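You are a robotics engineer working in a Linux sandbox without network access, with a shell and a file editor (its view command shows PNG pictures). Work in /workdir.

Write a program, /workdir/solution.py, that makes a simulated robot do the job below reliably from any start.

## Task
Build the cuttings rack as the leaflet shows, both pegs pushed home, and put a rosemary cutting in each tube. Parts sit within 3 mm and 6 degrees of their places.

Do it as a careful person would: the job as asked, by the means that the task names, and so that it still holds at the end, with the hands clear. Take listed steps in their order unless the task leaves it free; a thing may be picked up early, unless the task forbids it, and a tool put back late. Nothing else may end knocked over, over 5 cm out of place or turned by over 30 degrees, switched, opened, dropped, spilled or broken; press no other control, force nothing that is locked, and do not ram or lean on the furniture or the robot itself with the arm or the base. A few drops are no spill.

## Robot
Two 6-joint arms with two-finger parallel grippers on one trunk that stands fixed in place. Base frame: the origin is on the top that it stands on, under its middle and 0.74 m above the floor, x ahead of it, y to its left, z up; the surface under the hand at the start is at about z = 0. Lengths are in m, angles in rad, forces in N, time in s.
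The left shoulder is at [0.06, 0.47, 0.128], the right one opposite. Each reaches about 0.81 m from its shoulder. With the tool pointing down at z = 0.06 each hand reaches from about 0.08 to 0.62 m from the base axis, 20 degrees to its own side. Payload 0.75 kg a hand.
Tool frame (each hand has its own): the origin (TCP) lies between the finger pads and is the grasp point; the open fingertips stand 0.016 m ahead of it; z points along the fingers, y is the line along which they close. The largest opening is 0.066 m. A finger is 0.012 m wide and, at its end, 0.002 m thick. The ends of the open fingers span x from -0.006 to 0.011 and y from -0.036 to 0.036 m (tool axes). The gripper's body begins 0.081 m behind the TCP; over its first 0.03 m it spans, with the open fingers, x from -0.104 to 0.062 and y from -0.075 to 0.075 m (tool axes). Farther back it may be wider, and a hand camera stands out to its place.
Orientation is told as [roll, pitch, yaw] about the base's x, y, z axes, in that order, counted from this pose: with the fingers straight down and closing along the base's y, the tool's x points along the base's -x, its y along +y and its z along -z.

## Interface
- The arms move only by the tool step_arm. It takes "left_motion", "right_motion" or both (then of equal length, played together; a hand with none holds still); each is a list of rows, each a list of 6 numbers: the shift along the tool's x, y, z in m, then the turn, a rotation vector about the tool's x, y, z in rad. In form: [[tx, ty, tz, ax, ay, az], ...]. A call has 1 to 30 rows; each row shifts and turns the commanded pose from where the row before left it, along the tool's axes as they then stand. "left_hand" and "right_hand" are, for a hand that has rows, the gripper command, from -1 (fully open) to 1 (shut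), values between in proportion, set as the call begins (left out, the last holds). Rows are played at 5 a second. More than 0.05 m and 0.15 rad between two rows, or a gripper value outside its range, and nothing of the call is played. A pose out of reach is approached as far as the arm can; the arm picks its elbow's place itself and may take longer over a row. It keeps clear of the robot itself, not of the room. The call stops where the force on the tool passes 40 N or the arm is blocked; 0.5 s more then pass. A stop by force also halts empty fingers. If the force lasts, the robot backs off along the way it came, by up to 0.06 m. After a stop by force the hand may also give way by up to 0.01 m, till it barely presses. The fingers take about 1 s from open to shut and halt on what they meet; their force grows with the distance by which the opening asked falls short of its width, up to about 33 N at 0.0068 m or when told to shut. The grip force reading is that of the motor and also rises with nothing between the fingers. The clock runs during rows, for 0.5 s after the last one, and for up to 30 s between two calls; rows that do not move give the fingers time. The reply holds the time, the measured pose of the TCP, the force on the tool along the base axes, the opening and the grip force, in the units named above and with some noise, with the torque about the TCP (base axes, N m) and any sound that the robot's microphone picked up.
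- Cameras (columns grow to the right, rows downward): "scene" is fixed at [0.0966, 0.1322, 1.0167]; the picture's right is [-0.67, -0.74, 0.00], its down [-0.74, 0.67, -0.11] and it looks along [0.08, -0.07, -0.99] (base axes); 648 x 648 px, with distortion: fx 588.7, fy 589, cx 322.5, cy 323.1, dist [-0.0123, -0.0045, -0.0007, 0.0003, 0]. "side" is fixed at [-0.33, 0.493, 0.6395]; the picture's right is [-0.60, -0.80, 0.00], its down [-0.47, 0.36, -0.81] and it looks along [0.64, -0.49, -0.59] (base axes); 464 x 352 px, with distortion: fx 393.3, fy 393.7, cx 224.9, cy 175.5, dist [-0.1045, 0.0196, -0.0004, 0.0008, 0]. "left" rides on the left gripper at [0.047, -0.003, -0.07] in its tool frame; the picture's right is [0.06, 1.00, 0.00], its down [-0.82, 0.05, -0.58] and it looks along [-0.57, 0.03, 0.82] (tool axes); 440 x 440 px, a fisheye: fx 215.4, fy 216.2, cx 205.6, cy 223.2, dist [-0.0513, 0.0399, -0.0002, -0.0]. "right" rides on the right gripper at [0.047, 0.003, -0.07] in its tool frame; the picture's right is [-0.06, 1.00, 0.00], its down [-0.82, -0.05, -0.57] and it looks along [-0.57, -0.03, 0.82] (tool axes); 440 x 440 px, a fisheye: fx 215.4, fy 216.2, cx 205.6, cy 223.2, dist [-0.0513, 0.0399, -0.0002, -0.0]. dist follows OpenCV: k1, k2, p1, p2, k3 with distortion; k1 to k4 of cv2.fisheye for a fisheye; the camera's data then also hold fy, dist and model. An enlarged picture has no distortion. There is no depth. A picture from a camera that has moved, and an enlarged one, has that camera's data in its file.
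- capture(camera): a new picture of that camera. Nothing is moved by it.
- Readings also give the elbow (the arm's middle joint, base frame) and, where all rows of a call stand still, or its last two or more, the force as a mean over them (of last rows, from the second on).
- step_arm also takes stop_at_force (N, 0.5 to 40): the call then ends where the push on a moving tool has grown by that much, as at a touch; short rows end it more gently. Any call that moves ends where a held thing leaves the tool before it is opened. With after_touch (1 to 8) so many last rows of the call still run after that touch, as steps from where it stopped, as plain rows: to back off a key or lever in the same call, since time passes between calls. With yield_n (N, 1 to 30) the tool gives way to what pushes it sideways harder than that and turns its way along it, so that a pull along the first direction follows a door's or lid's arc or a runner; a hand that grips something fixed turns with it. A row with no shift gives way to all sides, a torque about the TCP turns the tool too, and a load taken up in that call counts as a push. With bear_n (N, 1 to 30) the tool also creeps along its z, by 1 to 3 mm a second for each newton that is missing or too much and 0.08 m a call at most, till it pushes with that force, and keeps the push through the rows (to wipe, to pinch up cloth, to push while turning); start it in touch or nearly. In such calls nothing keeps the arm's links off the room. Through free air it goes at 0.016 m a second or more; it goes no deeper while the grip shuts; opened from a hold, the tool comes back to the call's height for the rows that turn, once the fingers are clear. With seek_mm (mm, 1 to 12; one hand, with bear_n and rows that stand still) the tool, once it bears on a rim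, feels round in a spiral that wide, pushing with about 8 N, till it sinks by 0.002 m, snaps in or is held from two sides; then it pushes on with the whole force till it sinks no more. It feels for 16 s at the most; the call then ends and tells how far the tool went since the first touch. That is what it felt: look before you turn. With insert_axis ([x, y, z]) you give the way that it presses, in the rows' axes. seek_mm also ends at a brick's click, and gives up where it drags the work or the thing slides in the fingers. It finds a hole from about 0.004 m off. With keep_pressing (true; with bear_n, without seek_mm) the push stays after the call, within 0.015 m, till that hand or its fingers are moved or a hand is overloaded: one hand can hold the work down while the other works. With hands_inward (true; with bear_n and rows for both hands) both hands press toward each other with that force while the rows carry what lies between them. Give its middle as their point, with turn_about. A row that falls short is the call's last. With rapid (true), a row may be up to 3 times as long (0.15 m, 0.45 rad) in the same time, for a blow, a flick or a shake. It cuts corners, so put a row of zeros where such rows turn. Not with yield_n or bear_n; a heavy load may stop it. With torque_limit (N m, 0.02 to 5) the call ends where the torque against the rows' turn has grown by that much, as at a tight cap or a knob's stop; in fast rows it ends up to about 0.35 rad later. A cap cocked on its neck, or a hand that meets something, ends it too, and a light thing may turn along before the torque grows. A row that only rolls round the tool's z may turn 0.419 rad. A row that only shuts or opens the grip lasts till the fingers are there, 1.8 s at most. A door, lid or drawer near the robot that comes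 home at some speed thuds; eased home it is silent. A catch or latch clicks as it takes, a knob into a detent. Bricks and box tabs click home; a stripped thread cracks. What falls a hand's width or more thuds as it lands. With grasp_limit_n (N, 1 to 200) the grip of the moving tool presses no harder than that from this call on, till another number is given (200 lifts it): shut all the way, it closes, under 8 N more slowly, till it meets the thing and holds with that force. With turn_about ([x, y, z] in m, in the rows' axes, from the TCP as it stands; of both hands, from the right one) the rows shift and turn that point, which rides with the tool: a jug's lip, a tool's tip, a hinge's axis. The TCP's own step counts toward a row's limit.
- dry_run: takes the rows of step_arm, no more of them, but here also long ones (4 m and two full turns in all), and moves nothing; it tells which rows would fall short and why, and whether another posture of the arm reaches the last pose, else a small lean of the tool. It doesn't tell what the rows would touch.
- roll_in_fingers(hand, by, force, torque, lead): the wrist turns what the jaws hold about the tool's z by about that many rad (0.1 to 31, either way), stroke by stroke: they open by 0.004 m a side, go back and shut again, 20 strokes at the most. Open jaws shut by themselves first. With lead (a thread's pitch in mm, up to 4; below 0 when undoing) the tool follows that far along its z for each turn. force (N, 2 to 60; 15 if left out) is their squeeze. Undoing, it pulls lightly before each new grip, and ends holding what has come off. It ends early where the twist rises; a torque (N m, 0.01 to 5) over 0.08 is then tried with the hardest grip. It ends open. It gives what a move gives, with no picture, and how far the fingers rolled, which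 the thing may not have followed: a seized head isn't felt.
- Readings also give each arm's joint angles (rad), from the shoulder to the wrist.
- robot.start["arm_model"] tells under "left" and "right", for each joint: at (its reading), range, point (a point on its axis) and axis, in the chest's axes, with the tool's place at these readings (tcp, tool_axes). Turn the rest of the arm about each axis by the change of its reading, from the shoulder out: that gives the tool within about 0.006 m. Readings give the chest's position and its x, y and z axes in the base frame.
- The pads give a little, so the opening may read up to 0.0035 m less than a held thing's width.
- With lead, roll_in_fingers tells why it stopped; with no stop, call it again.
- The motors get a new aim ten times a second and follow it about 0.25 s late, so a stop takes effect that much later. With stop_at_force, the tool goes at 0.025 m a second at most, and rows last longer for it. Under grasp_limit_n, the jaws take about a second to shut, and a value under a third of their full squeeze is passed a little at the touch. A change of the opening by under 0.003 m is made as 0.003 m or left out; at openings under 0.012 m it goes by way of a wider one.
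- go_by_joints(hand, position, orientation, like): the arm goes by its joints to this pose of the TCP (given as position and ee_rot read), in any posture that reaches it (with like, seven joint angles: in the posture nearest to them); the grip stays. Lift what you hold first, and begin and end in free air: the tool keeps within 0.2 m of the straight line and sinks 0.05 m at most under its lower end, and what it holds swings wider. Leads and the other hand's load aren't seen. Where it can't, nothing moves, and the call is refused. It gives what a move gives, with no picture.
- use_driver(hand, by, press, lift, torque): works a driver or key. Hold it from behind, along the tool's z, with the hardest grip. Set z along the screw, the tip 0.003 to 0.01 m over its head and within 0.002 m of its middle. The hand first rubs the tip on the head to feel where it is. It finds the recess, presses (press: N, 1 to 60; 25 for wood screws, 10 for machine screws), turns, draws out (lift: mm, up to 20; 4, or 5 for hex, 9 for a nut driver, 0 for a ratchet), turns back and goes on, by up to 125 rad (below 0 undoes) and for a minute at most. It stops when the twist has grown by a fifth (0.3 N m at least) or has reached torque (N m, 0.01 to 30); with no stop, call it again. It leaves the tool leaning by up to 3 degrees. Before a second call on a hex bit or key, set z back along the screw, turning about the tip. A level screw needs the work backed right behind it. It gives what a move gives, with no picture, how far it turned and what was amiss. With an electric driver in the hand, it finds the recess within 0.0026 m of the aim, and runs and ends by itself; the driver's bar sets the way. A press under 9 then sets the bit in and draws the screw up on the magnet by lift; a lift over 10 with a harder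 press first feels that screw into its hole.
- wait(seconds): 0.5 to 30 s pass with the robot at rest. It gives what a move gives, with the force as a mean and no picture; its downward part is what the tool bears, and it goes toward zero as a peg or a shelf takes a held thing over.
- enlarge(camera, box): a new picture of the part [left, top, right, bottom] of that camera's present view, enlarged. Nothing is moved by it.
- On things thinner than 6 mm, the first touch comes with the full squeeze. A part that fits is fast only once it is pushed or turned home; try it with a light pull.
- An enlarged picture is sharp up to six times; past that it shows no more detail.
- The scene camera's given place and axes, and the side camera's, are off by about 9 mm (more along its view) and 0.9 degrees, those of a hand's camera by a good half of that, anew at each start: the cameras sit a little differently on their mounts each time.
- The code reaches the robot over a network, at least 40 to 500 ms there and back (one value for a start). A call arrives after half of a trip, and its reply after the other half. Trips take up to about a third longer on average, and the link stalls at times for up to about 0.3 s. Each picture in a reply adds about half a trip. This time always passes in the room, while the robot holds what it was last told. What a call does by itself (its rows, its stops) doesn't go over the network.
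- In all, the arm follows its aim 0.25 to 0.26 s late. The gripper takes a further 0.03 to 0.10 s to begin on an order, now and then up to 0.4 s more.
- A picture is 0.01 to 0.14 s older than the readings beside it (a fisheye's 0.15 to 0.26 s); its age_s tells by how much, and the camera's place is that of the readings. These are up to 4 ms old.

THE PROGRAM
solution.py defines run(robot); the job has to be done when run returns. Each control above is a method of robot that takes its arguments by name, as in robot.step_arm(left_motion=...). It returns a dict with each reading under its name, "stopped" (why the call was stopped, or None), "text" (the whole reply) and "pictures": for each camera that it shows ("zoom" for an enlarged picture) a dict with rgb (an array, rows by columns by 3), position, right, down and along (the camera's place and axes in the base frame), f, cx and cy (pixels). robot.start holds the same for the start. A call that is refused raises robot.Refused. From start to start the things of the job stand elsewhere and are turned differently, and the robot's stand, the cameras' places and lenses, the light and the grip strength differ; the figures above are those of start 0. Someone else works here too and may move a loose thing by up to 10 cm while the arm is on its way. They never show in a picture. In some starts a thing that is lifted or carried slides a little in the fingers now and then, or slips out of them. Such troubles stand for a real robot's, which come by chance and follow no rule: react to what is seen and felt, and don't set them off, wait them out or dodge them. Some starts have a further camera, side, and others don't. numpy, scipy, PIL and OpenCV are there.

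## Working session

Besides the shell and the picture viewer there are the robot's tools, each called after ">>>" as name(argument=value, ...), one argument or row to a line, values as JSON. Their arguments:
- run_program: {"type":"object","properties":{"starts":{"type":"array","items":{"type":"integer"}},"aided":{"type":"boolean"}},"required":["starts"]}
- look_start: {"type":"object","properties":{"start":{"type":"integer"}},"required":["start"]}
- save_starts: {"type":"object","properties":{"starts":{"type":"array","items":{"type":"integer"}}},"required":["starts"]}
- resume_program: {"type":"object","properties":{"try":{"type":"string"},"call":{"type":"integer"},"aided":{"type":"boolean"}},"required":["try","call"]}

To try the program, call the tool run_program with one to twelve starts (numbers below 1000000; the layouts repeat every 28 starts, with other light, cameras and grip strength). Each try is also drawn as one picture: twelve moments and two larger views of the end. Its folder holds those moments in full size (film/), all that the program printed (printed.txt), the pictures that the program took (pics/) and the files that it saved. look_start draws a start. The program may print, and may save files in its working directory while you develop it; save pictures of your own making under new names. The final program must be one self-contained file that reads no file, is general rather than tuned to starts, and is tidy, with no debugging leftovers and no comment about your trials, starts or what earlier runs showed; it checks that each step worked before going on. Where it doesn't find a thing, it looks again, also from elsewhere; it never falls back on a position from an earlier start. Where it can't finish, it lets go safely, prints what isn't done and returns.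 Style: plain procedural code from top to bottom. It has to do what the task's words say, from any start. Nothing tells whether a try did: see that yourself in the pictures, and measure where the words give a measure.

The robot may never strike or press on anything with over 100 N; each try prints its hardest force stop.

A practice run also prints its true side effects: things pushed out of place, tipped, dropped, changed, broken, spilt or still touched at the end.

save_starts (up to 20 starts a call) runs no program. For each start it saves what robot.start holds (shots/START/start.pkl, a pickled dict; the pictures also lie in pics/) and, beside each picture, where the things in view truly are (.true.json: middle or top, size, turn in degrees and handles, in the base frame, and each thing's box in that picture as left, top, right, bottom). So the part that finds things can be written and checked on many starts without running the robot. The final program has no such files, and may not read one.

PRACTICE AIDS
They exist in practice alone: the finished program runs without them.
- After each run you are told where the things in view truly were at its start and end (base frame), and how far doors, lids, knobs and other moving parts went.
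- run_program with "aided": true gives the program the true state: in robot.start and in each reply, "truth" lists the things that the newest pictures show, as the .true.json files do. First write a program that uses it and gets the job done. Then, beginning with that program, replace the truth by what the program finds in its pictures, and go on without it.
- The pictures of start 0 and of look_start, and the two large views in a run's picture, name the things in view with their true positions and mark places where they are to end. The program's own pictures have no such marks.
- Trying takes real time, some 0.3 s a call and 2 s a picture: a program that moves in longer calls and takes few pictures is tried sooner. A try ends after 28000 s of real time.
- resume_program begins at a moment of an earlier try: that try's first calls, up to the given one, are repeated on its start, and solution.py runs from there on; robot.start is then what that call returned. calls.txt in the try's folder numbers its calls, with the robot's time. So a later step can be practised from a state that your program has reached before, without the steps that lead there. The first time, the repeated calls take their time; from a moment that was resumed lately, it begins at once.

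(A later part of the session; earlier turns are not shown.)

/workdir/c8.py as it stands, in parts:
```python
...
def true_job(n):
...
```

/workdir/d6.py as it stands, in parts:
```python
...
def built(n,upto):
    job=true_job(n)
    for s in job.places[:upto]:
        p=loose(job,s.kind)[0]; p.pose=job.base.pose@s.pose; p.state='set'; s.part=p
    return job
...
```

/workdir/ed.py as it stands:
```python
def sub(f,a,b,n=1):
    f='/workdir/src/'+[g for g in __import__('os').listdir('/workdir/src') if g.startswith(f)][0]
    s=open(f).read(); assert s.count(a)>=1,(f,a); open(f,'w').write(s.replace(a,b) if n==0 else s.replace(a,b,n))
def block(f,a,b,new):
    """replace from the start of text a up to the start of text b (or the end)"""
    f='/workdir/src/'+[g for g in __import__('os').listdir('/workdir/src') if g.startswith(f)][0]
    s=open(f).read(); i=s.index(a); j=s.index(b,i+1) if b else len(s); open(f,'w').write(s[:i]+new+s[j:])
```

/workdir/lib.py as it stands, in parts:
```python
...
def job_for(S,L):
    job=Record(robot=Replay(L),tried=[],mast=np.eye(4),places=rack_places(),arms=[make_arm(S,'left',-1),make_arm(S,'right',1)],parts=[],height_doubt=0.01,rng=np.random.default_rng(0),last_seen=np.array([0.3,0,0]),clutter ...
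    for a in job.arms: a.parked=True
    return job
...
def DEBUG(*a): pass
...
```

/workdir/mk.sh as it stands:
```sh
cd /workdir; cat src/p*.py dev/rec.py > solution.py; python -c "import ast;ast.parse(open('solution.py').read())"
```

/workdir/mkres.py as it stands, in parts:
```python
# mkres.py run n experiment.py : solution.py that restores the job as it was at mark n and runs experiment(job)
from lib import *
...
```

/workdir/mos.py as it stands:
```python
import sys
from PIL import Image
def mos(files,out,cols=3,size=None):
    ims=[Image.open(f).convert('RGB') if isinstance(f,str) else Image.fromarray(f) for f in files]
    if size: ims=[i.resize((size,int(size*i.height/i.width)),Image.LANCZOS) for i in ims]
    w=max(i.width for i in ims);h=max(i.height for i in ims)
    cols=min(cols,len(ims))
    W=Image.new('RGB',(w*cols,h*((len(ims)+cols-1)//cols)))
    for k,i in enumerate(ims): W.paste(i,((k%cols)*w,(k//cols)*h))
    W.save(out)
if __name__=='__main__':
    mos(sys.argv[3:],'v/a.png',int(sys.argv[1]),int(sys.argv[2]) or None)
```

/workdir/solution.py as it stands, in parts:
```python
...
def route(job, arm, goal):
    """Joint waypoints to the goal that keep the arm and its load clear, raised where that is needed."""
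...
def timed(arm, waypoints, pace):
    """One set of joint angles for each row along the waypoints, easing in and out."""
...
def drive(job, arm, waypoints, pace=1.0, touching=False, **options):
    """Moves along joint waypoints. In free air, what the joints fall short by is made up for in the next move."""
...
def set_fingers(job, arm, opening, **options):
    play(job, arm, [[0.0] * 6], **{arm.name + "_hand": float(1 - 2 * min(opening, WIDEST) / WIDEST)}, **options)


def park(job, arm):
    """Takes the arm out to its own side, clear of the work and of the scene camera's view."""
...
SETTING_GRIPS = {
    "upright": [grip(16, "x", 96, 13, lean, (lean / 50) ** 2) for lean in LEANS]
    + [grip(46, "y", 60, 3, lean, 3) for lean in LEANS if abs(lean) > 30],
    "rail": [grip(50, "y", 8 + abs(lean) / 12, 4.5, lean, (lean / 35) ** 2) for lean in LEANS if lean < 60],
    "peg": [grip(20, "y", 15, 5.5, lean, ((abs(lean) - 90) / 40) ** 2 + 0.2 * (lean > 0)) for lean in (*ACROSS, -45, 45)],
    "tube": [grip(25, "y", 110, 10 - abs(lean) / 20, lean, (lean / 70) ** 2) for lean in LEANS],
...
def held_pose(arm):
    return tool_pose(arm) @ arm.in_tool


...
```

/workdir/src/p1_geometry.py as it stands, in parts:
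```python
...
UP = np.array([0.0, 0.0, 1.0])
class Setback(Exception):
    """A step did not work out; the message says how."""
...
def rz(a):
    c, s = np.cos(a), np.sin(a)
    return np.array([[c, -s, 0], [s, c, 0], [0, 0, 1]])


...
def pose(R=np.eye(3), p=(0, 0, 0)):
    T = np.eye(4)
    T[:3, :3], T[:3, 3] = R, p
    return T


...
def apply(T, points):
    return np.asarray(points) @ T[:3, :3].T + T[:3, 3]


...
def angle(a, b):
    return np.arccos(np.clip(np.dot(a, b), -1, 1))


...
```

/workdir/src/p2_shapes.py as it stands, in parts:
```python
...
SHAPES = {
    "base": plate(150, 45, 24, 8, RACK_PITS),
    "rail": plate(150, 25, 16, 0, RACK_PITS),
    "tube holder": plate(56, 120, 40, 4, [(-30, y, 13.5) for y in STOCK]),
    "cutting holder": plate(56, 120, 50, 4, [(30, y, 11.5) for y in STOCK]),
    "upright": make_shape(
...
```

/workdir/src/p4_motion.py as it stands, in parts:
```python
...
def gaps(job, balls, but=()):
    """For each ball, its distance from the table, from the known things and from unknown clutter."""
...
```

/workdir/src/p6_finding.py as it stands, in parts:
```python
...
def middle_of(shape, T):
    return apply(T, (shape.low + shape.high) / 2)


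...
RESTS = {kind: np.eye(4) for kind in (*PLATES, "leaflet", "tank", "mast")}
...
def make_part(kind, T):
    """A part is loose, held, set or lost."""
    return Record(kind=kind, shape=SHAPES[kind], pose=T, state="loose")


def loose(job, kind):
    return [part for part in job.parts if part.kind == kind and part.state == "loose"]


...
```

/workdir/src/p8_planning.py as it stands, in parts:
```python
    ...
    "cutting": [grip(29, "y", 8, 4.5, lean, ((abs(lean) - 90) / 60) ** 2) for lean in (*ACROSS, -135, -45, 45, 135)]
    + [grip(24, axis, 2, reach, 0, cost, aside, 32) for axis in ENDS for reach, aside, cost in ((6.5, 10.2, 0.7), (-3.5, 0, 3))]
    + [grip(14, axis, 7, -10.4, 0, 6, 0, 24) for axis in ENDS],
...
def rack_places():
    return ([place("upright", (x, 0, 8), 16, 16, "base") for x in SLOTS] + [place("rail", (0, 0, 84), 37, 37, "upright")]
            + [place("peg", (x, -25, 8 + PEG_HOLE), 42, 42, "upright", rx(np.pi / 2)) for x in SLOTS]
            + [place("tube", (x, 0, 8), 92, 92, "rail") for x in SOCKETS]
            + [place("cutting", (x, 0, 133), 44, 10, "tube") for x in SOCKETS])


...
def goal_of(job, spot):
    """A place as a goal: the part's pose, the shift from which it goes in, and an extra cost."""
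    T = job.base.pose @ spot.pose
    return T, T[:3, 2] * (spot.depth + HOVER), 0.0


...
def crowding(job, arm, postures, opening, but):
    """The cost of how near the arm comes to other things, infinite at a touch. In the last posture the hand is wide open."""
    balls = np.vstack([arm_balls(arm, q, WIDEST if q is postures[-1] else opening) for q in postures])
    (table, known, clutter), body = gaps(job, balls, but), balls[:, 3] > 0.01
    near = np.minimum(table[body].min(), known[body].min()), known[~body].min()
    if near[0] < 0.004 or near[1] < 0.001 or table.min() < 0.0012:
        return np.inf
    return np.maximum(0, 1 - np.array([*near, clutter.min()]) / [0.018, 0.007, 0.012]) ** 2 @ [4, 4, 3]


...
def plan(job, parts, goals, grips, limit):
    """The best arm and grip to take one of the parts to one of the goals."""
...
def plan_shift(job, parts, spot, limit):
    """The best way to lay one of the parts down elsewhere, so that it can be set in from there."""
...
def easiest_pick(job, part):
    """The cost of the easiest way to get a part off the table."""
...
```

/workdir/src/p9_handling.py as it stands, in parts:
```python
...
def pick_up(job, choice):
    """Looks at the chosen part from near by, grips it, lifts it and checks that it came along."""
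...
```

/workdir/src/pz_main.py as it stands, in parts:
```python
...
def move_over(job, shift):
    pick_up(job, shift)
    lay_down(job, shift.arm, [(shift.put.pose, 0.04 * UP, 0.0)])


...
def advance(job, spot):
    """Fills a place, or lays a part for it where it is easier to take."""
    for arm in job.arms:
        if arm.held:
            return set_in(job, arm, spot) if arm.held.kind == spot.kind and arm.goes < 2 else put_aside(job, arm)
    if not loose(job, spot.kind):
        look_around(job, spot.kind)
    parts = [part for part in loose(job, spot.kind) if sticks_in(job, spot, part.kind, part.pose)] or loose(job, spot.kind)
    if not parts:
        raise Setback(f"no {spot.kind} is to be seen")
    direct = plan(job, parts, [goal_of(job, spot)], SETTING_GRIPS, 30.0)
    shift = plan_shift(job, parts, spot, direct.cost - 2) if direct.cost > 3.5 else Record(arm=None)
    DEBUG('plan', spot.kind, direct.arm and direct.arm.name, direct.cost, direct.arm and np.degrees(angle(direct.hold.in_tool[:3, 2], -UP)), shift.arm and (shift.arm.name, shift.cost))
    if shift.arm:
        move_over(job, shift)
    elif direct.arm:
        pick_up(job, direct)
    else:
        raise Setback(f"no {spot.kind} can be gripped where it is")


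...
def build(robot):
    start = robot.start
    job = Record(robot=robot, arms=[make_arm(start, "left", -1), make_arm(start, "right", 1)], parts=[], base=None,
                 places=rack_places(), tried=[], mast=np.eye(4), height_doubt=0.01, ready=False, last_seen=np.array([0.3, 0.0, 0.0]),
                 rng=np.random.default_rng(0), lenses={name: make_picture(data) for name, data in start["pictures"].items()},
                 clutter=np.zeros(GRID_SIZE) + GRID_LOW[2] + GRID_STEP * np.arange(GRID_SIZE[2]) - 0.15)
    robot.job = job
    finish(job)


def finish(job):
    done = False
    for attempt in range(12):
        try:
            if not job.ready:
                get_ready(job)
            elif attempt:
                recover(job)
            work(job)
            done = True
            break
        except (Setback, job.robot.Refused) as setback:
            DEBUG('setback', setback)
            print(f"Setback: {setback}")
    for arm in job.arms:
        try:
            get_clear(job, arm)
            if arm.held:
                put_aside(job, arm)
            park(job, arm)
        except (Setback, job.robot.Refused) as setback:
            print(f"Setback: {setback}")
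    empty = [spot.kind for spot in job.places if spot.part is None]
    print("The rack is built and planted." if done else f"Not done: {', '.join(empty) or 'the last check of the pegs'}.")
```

View /workdir/v/a.png

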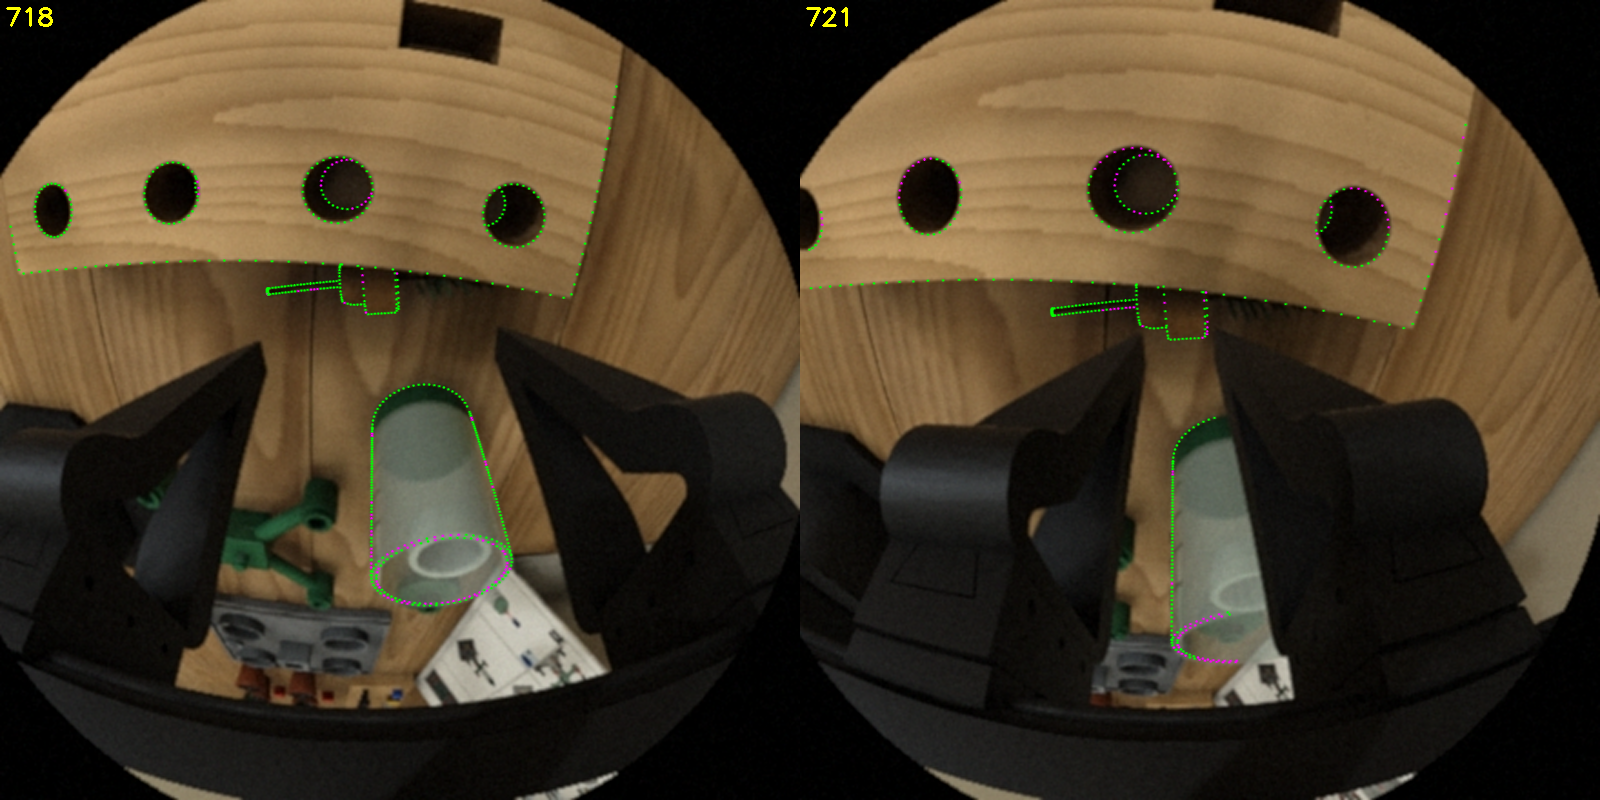

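```bash
cd /workdir; python - <<'E'
from ed import *
sub('p8','''    near = np.minimum(table[body].min(), known[body].min()), known[~body].min()
''','''    near = np.minimum(table[body].min(), known[body].min() + job.slack), known[~body].min() + job.slack
''')
sub('pz','''    direct = plan(job, parts, [goal_of(job, spot)], SETTING_GRIPS, 30.0)
    shift = plan_shift(job, parts, spot, direct.cost - 2) if direct.cost > 3.5 else Record(arm=None)
    DEBUG('plan', spot.kind, direct.arm and direct.arm.name, direct.cost, direct.arm and np.degrees(angle(direct.hold.in_tool[:3, 2], -UP)), shift.arm and (shift.arm.name, shift.cost))
    if shift.arm:
        move_over(job, shift)
    elif direct.arm:
        pick_up(job, direct)
    else:
        raise Setback(f"no {spot.kind} can be gripped where it is")
''','''    for job.slack in (0.0, 0.002, 0.004):
        direct = plan(job, parts, [goal_of(job, spot)], SETTING_GRIPS, 30.0)
        shift = plan_shift(job, parts, spot, direct.cost - 2) if direct.cost > 3.5 else Record(arm=None)
        DEBUG('plan', spot.kind, job.slack * 1000, direct.arm and direct.arm.name, direct.cost, direct.arm and np.degrees(angle(direct.hold.in_tool[:3, 2], -UP)), shift.arm and (shift.arm.name, shift.cost, shift.hold.width * 1000, shift.hold.pad * 1000))
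        if shift.arm:
            return move_over(job, shift)
        if direct.arm:
            return pick_up(job, direct)
    raise Setback(f"no {spot.kind} can be gripped where it is")
''')
sub('pz','places=rack_places(), tried=[],','places=rack_places(), tried=[], slack=0.0,')
sub('p8','((6.5, 10.2, 0.7), (-3.5, 0, 3))]','((6.5, 10.2, 0.7), (5, -11, 1.5), (-3.5, 0, 3))]')
for f in ('lib.py','mkres.py'):
    s=open(f).read().replace('tried=[],mast','slack=0.0,tried=[],mast'); open(f,'w').write(s)
E
cat > f1.py <<'E'
from d6 import *
rng=np.random.default_rng(int(sys.argv[1])); res=[]; t0=time.time()
while time.time()-t0<400:
    n=int(rng.integers(28))
    try: job=built(n,9)
    except IndexError: continue
    job.parts=[q for q in job.parts if q.kind!='cutting']
    for _ in range(8):
        while True:
            T=pose(rz(rng.uniform(-3.2,3.2)),[rng.uniform(0.02,0.46),rng.uniform(-0.38,0.1),0])@RESTS['cutting']
            pts=apply(T,np.vstack([SHAPES['cutting'].points,SHAPES['cutting'].corners])); _,k,c=gaps(job,np.insert(pts,3,0,1))
            if k.min()>0.002 and c.min()>0: break
        p=make_part('cutting',T); job.parts.append(p); out=[]
        for job.slack in (0,0.002,0.004):
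            out.append(easiest_pick(job,p))
            if out[-1]<20: break
        job.parts.pop(); res.append((len(out)-1+(out[-1]>=20),k.min()))
        if len(out)>1:
            print(n,T[:2,3],T[:2,2],'clear %.0f'%(k.min()*1000),np.round(out,1),flush=True)
res=np.array(res); print(len(res),np.bincount(res[:,0].astype(int)),'clear>8mm',np.bincount(res[res[:,1]>0.008,0].astype(int)))
E
cat > f2.py <<'E'
from c8 import *
v=[]
for n in range(28):
    job=true_job(n)
    for p in loose(job,'cutting'):
        pts=apply(p.pose,np.vstack([SHAPES['cutting'].points,SHAPES['cutting'].corners])); v.append((gaps(job,np.insert(pts,3,0,1),loose(job,'cutting'))[1].min()*1000,*middle_of(p.shape,p.pose)))
v=np.array(v); print(np.sort(v[:,0]).round()[:60]); print(v[:,1:].min(0),v[:,1:].max(0))
E
python f2.py; (python f1.py 1 > v/f1a.txt 2>&1 &) ; python f1.py 2 > v/f1b.txt 2>&1; sleep 15; cat v/f1a.txt v/f1b.txt
```

```text
[-10.  -6.  -0.  -0.   0.   1.   1.   1.   1.   1.   2.   2.   3.   3.   3.   3.   4.   4.   4.   4.   5.   6.   6.   7.   7.   8.   8.   8.   8.   8.   9.  10.  11.  12.  12.  13.  14.  15.  15.
  15.  15.  16.  16.  17.  19.  20.  20.  21.  21.  22.  22.  22.  24.  24.  25.  26.  27.  27.  27.  27.]
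[ 0.013 -0.483  0.015] [0.571 0.169 0.055]
21 [0.075 0.04 ] [ 0.677 -0.736] clear 8 [20.   4.7]
11 [ 0.092 -0.007] [-0.093 -0.996] clear 25 [20.  20.   2.1]
8 [ 0.163 -0.121] [-1.     0.016] clear 3 [20.  20.   3.2]
9 [ 0.074 -0.033] [0.245 0.969] clear 13 [20. 20. 20.]
2 [ 0.304 -0.068] [-0.996  0.094] clear 6 [20.   3.5]
9 [ 0.089 -0.046] [0.479 0.878] clear 3 [20. 20. 20.]
904 [898   2   2   2] clear>8mm [781   1   1   1]
4 [ 0.248 -0.07 ] [ 0.993 -0.12 ] clear 3 [20.  20.   3.7]
9 [ 0.088 -0.017] [0.176 0.984] clear 15 [20.  20.   4.1]
1000 [998   0   2] clear>8mm [877   0   1]
```

```bash
cd /workdir; cat > dev/x7.py <<'E'
_travel=travel; DROP={}
def travel(job,arm,q):
    if not DROP:
        rng=np.random.default_rng(int(abs(job.robot.start['left_position'][1])*1e4)); DROP.update({k:[int(rng.integers(n)),rng.uniform(0.15,0.6)] for k,n in (('upright',2),('peg',2),('tube',4))})
    if arm.held and arm.held.kind in DROP:
        d=DROP[arm.held.kind]; d[0]-=1
        if d[0]==-1:
            for other in job.arms:
                if other is not arm: park(job,other)
            w=[arm.q]+route(job,arm,q); path=timed(arm,w,1.0); drive(job,arm,list(path[1:max(2,int(d[1]*len(path)))]))
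            DEBUG('DROP',arm.held.kind,held_pose(arm)); set_fingers(job,arm,arm.opening+0.012); set_fingers(job,arm,0.0)
            raise Setback('test drop')
    _travel(job,arm,q)
E
sed -i 's/for attempt in range(12)/for attempt in range(20)/' src/pz_main.py; sh mk.sh; cat dev/x7.py >> solution.py
```

```text
(no output)
```

>>> run_program(
  starts=[38,45,47,50],
  aided=true,
)

```text
start 38: the program ran to its end; ended at 666 s after 268 calls; force stops 0; side effects: none; picture: runs/024_start38/film.png
truly, at the start (base frame, m): slate base middle [0.277, 0.004, 0.012], turned -97.0 degrees; oak rail middle [0.413, 0.011, 0.008], turned -81.0 degrees; oak upright middle [0.376, 0.215, 0.081], turned -90.0 degrees; walnut peg middle [0.27, 0.216, 0.05], turned -88.0 degrees; clear tube middle [0.226, 0.275, 0.067], turned -90.0 degrees; clear tube middle [0.286, 0.275, 0.067], turned -90.0 degrees; clear tube middle [0.346, 0.275, 0.067], turned -90.0 degrees; clear tube middle [0.406, 0.275, 0.067], turned -90.0 degrees; oak upright middle [0.376, -0.215, 0.091], turned -90.0 degrees; walnut peg middle [0.276, -0.24, 0.06], turned -76.0 degrees; corked cutting middle [0.075, -0.249, 0.015], turned -127.0 degrees; corked cutting middle [0.139, -0.176, 0.014], turned 177.0 degrees; corked cutting middle [0.318, -0.37, 0.014], turned 4.0 degrees; corked cutting middle [0.371, -0.331, 0.014], turned -77.0 degrees; rack leaflet middle [0.585, -0.095, 0.133], turned -89.0 degrees; water tank middle [0.399, -0.405, 0.05], turned -90.0 degrees
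truly, at the end (base frame, m): slate base middle [0.277, 0.004, 0.012], turned -97.0 degrees; oak rail middle [0.413, 0.011, 0.008], turned -81.0 degrees; oak upright middle [0.261, -0.12, 0.065], turned -98.0 degrees; walnut peg middle [0.27, 0.216, 0.05], turned -88.0 degrees; clear tube middle [0.226, 0.275, 0.067], turned -90.0 degrees; clear tube middle [0.286, 0.275, 0.067], turned -90.0 degrees; clear tube middle [0.346, 0.275, 0.067], turned -90.0 degrees; clear tube middle [0.406, 0.275, 0.067], turned -90.0 degrees; oak upright middle [0.327, -0.111, 0.025], turned -7.0 degrees; walnut peg middle [0.276, -0.24, 0.06], turned -76.0 degrees; corked cutting middle [0.075, -0.249, 0.015], turned -127.0 degrees; corked cutting middle [0.139, -0.176, 0.014], turned 177.0 degrees; corked cutting middle [0.318, -0.37, 0.014], turned 4.0 degrees; corked cutting middle [0.371, -0.331, 0.014], turned -77.0 degrees; pipe cross middle [0.284, -0.515, 0.021], turned -90.0 degrees; waterer base middle [0.309, -0.75, 0.022], turned -90.0 degrees
Setback: test drop
Setback: no upright can be gripped where it is
Setback: no upright can be gripped where it is
Setback: no upright can be gripped where it is
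Setback: no upright can be gripped where it is
Setback: no upright can be gripped where it is
Setback: no upright can be gripped where it is
Setback: no upright can be gripped where it is
Setback: no upright can be gripped where it is
Setback: no upright can be gripped where it is
Setback: no upright can be gripped where it is
Setback: no upright can be gripped where it is
Setback: no upright can be gripped where it is
Setback: no upright can be gripped where it is
Setback: no upright can be gripped where it is
Setback: no upright can be gripped where it is
Setback: no upright can be gripped where it is
Setback: no upright can be gripped where it is
Setback: no upright can be gripped where it is
Setback: no upright can be gripped where it is
Not done: upright, rail, peg, peg, tube, tube, tube, tube, cutting, cutting, cutting, cutting.
t 665.4 745

start 45: the program ran to its end; ended at 671 s after 277 calls; force stops 0; side effects: none; picture: runs/024_start45/film.png
truly, at the start (base frame, m): slate base middle [0.296, 0.108, 0.012], turned -78.0 degrees; oak rail middle [0.418, 0.111, 0.008], turned -89.0 degrees; oak upright middle [0.376, 0.315, 0.081], turned -90.0 degrees; walnut peg middle [0.26, 0.313, 0.05], turned 83.0 degrees; clear tube middle [0.226, 0.375, 0.067], turned -90.0 degrees; clear tube middle [0.286, 0.375, 0.067], turned -90.0 degrees; clear tube middle [0.346, 0.375, 0.067], turned -90.0 degrees; clear tube middle [0.406, 0.375, 0.067], turned -90.0 degrees; oak upright middle [0.376, -0.115, 0.091], turned -90.0 degrees; walnut peg middle [0.238, -0.117, 0.06], turned -89.0 degrees; corked cutting middle [0.5, -0.187, 0.015], turned 140.0 degrees; corked cutting middle [0.158, -0.063, 0.015], turned -105.0 degrees; corked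 cutting middle [0.057, -0.19, 0.015], turned 68.0 degrees; corked cutting middle [0.289, -0.22, 0.015], turned -106.0 degrees; rack leaflet middle [0.58, 0.125, 0.133], turned -88.0 degrees; water tank middle [0.399, -0.305, 0.05], turned -90.0 degrees
truly, at the end (base frame, m): slate base middle [0.296, 0.108, 0.012], turned -78.0 degrees; oak rail middle [0.418, 0.111, 0.008], turned -89.0 degrees; oak upright middle [0.322, -0.014, 0.065], turned 102.0 degrees; walnut peg middle [0.26, 0.313, 0.05], turned 83.0 degrees; clear tube middle [0.226, 0.375, 0.067], turned -90.0 degrees; clear tube middle [0.286, 0.375, 0.067], turned -90.0 degrees; clear tube middle [0.346, 0.375, 0.067], turned -90.0 degrees; clear tube middle [0.406, 0.375, 0.067], turned -90.0 degrees; oak upright middle [0.373, -0.161, 0.058], turned 12.0 degrees; walnut peg middle [0.238, -0.117, 0.06], turned -89.0 degrees; corked cutting middle [0.5, -0.187, 0.015], turned 140.0 degrees; corked cutting middle [0.158, -0.063, 0.015], turned -105.0 degrees; corked cutting middle [0.057, -0.19, 0.015], turned 68.0 degrees; corked cutting middle [0.289, -0.22, 0.015], turned -106.0 degrees; waterer base middle [0.309, -0.65, 0.022], turned -90.0 degrees; pipe cross middle [0.284, -0.415, 0.021], turned -90.0 degrees
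Setback: test drop
Setback: no upright can be gripped where it is
Setback: no upright can be gripped where it is
Setback: no upright can be gripped where it is
Setback: no upright can be gripped where it is
Setback: no upright can be gripped where it is
Setback: no upright can be gripped where it is
Setback: no upright can be gripped where it is
Setback: no upright can be gripped where it is
Setback: no upright can be gripped where it is
Setback: no upright can be gripped where it is
Setback: no upright can be gripped where it is
Setback: no upright can be gripped where it is
Setback: no upright can be gripped where it is
Setback: no upright can be gripped where it is
Setback: no upright can be gripped where it is
Setback: no upright can be gripped where it is
Setback: no upright can be gripped where it is
Setback: no upright can be gripped where it is
Setback: no upright can be gripped where it is
Not done: upright, rail, peg, peg, tube, tube, tube, tube, cutting, cutting, cutting, cutting.
t 670.6 760

start 47: the program ran to its end; ended at 618 s after 267 calls; force stops 0; side effects: none; picture: runs/024_start47/film.png
truly, at the start (base frame, m): slate base middle [0.26, 0.069, 0.012], turned 94.0 degrees; oak rail middle [0.396, 0.099, 0.008], turned 77.0 degrees; oak upright middle [0.376, 0.315, 0.081], turned -90.0 degrees; walnut peg middle [0.295, 0.322, 0.05], turned -81.0 degrees; clear tube middle [0.226, 0.375, 0.067], turned -90.0 degrees; clear tube middle [0.286, 0.375, 0.067], turned -90.0 degrees; clear tube middle [0.346, 0.375, 0.067], turned -90.0 degrees; clear tube middle [0.406, 0.375, 0.067], turned -90.0 degrees; oak upright middle [0.376, -0.115, 0.091], turned -90.0 degrees; walnut peg middle [0.257, -0.113, 0.06],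 turned 9.0 degrees; corked cutting middle [0.147, 0.169, 0.015], turned 0.0 degrees; corked cutting middle [0.118, -0.002, 0.015], turned -24.0 degrees; corked cutting middle [0.109, -0.259, 0.015], turned -65.0 degrees; corked cutting middle [0.346, -0.24, 0.015], turned -52.0 degrees; rack leaflet middle [0.568, 0.055, 0.133], turned -89.0 degrees; water tank middle [0.399, -0.305, 0.05], turned -90.0 degrees
truly, at the end (base frame, m): slate base middle [0.26, 0.069, 0.012], turned 94.0 degrees; oak rail middle [0.396, 0.099, 0.008], turned 77.0 degrees; oak upright middle [0.27, -0.056, 0.065], turned -86.0 degrees; walnut peg middle [0.295, 0.322, 0.05], turned -81.0 degrees; clear tube middle [0.226, 0.375, 0.067], turned -90.0 degrees; clear tube middle [0.286, 0.375, 0.067], turned -90.0 degrees; clear tube middle [0.346, 0.375, 0.067], turned -90.0 degrees; clear tube middle [0.406, 0.375, 0.067], turned -90.0 degrees; oak upright middle [0.307, -0.189, 0.106], turned -93.0 degrees; walnut peg middle [0.257, -0.113, 0.06], turned 9.0 degrees; corked cutting middle [0.147, 0.169, 0.015], turned 0.0 degrees; corked cutting middle [0.118, -0.002, 0.015], turned -24.0 degrees; corked cutting middle [0.109, -0.259, 0.015], turned -65.0 degrees; corked cutting middle [0.346, -0.24, 0.015], turned -52.0 degrees; waterer base middle [0.309, -0.65, 0.022], turned -90.0 degrees; pipe cross middle [0.284, -0.415, 0.021], turned -90.0 degrees
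Setback: test drop
Setback: no upright can be gripped where it is
Setback: no upright can be gripped where it is
Setback: no upright can be gripped where it is
Setback: no upright can be gripped where it is
Setback: no upright can be gripped where it is
Setback: no upright can be gripped where it is
Setback: no upright can be gripped where it is
Setback: no upright can be gripped where it is
Setback: no upright can be gripped where it is
Setback: no upright can be gripped where it is
Setback: no upright can be gripped where it is
Setback: no upright can be gripped where it is
Setback: no upright can be gripped where it is
Setback: no upright can be gripped where it is
Setback: no upright can be gripped where it is
Setback: no upright can be gripped where it is
Setback: no upright can be gripped where it is
Setback: no upright can be gripped where it is
Setback: no upright can be gripped where it is
Not done: upright, rail, peg, peg, tube, tube, tube, tube, cutting, cutting, cutting, cutting.
t 617.9 731

start 50: the program ran to its end; ended at 705 s after 267 calls; force stops 0; side effects: none; picture: runs/024_start50/film.png
truly, at the start (base frame, m): slate base middle [0.139, 0.192, 0.012], turned 75.0 degrees; oak rail middle [0.395, 0.182, 0.008], turned -105.0 degrees; oak upright middle [0.376, 0.415, 0.081], turned -90.0 degrees; walnut peg middle [0.254, 0.424, 0.05], turned -84.0 degrees; clear tube middle [0.226, 0.475, 0.067], turned -90.0 degrees; clear tube middle [0.286, 0.475, 0.067], turned -90.0 degrees; clear tube middle [0.346, 0.475, 0.067], turned -90.0 degrees; clear tube middle [0.406, 0.475, 0.067], turned -90.0 degrees; oak upright middle [0.376, -0.015, 0.091], turned -90.0 degrees; walnut peg middle [0.254, -0.017, 0.06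], turned -82.0 degrees; corked cutting middle [0.301, 0.079, 0.015], turned 82.0 degrees; corked cutting middle [0.165, -0.073, 0.015], turned 38.0 degrees; corked cutting middle [0.571, -0.093, 0.015], turned -33.0 degrees; corked cutting middle [0.256, -0.167, 0.015], turned -175.0 degrees; tank lid middle [0.439, -0.385, 0.015], turned -90.0 degrees; waterer base middle [0.309, -0.55, 0.022], turned -90.0 degrees
truly, at the end (base frame, m): slate base middle [0.139, 0.192, 0.012], turned 75.0 degrees; oak rail middle [0.396, 0.182, 0.008], turned -105.0 degrees; oak upright middle [0.379, 0.281, 0.035], turned -113.0 degrees; walnut peg middle [0.254, 0.424, 0.05], turned -84.0 degrees; clear tube middle [0.226, 0.475, 0.067], turned -90.0 degrees; clear tube middle [0.286, 0.475, 0.067], turned -90.0 degrees; clear tube middle [0.346, 0.475, 0.067], turned -90.0 degrees; clear tube middle [0.406, 0.475, 0.067], turned -90.0 degrees; oak upright middle [0.106, 0.072, 0.065], turned 75.0 degrees; walnut peg middle [0.254, -0.017, 0.06], turned -82.0 degrees; corked cutting middle [0.301, 0.079, 0.015], turned 82.0 degrees; corked cutting middle [0.165, -0.073, 0.015], turned 38.0 degrees; corked cutting middle [0.571, -0.093, 0.015], turned -33.0 degrees; corked cutting middle [0.256, -0.167, 0.015], turned -175.0 degrees; potted herb middle [0.224, -0.725, 0.042], turned -90.0 degrees; waterer base middle [0.309, -0.55, 0.022], turned -90.0 degrees
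Setback: test drop
Setback: no upright can be gripped where it is
Setback: no upright can be gripped where it is
Setback: no upright can be gripped where it is
Setback: no upright can be gripped where it is
Setback: no upright can be gripped where it is
Setback: no upright can be gripped where it is
Setback: no upright can be gripped where it is
Setback: no upright can be gripped where it is
Setback: no upright can be gripped where it is
Setback: no upright can be gripped where it is
Setback: no upright can be gripped where it is
Setback: no upright can be gripped where it is
Setback: no upright can be gripped where it is
Setback: no upright can be gripped where it is
Setback: no upright can be gripped where it is
Setback: no upright can be gripped where it is
Setback: no upright can be gripped where it is
Setback: no upright can be gripped where it is
Setback: no upright can be gripped where it is
Not done: upright, rail, peg, peg, tube, tube, tube, tube, cutting, cutting, cutting, cutting.
t 704.8 807
```

```bash
cd /workdir; ls; wc -l src/*.py; cat mk.sh; ls tries* runs* 2>/dev/null | tail -30
```

```text
a1.py
a2.py
a3.py
a4.py
a5.py
a6.py
a7.py
b1.py
b10.py
b11.py
b12.py
b2.py
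b3.py
b4.py
b5.py
b6.py
b7.py
b8.py
b9.py
c1.py
c10.py
c11.py
c12.py
c13.py
c2.py
c3.py
c4.py
c5.py
c6.py
c7.py
c8.py
c9.py
cal13.pkl
cmp.py
d1.py
d2.py
d3.py
d4.py
d5.py
d6.py
d7.py
d8.py
dev
dims.py
e1.py
e2.py
e3.py
e4.py
e5.py
e6.py
e7.py
e8.py
e9.py
ed.py
f1.py
f2.py
fing.pkl
fr.pkl
fr2.py
lib.py
mk.sh
mkres.py
mos.py
pg.py
pics
q1.py
q2.py
q3.py
q4.py
q5.py
runs
salv.py
shots
show.py
solution.py
src
src_bak1
src_bak2
src_bak3
src_bak4
start0
tr.py
v
w13.pkl
  153 src/p1_geometry.py
  147 src/p2_shapes.py
  197 src/p3_pictures.py
  180 src/p4_motion.py
   46 src/p5_looking.py
  243 src/p6_finding.py
  131 src/p7_calibrating.py
  202 src/p8_planning.py
  328 src/p9_handling.py
  171 src/pz_main.py
 1798 total
cd /workdir; cat src/p*.py dev/rec.py > solution.py; python -c "import ast;ast.parse(open('solution.py').read())"
012_start2
013_start2
013_start3
014_start2
015_start2
016_start2
016_start3
016_start4
016_start7
017_start7
018_start7
019_start11
019_start18
019_start2
019_start3
019_start8
019_start9
020_start3
021_start29
021_start33
021_start36
021_start39
021_start40
021_start43
022_start39
023_start29
024_start38
024_start45
024_start47
024_start50
```

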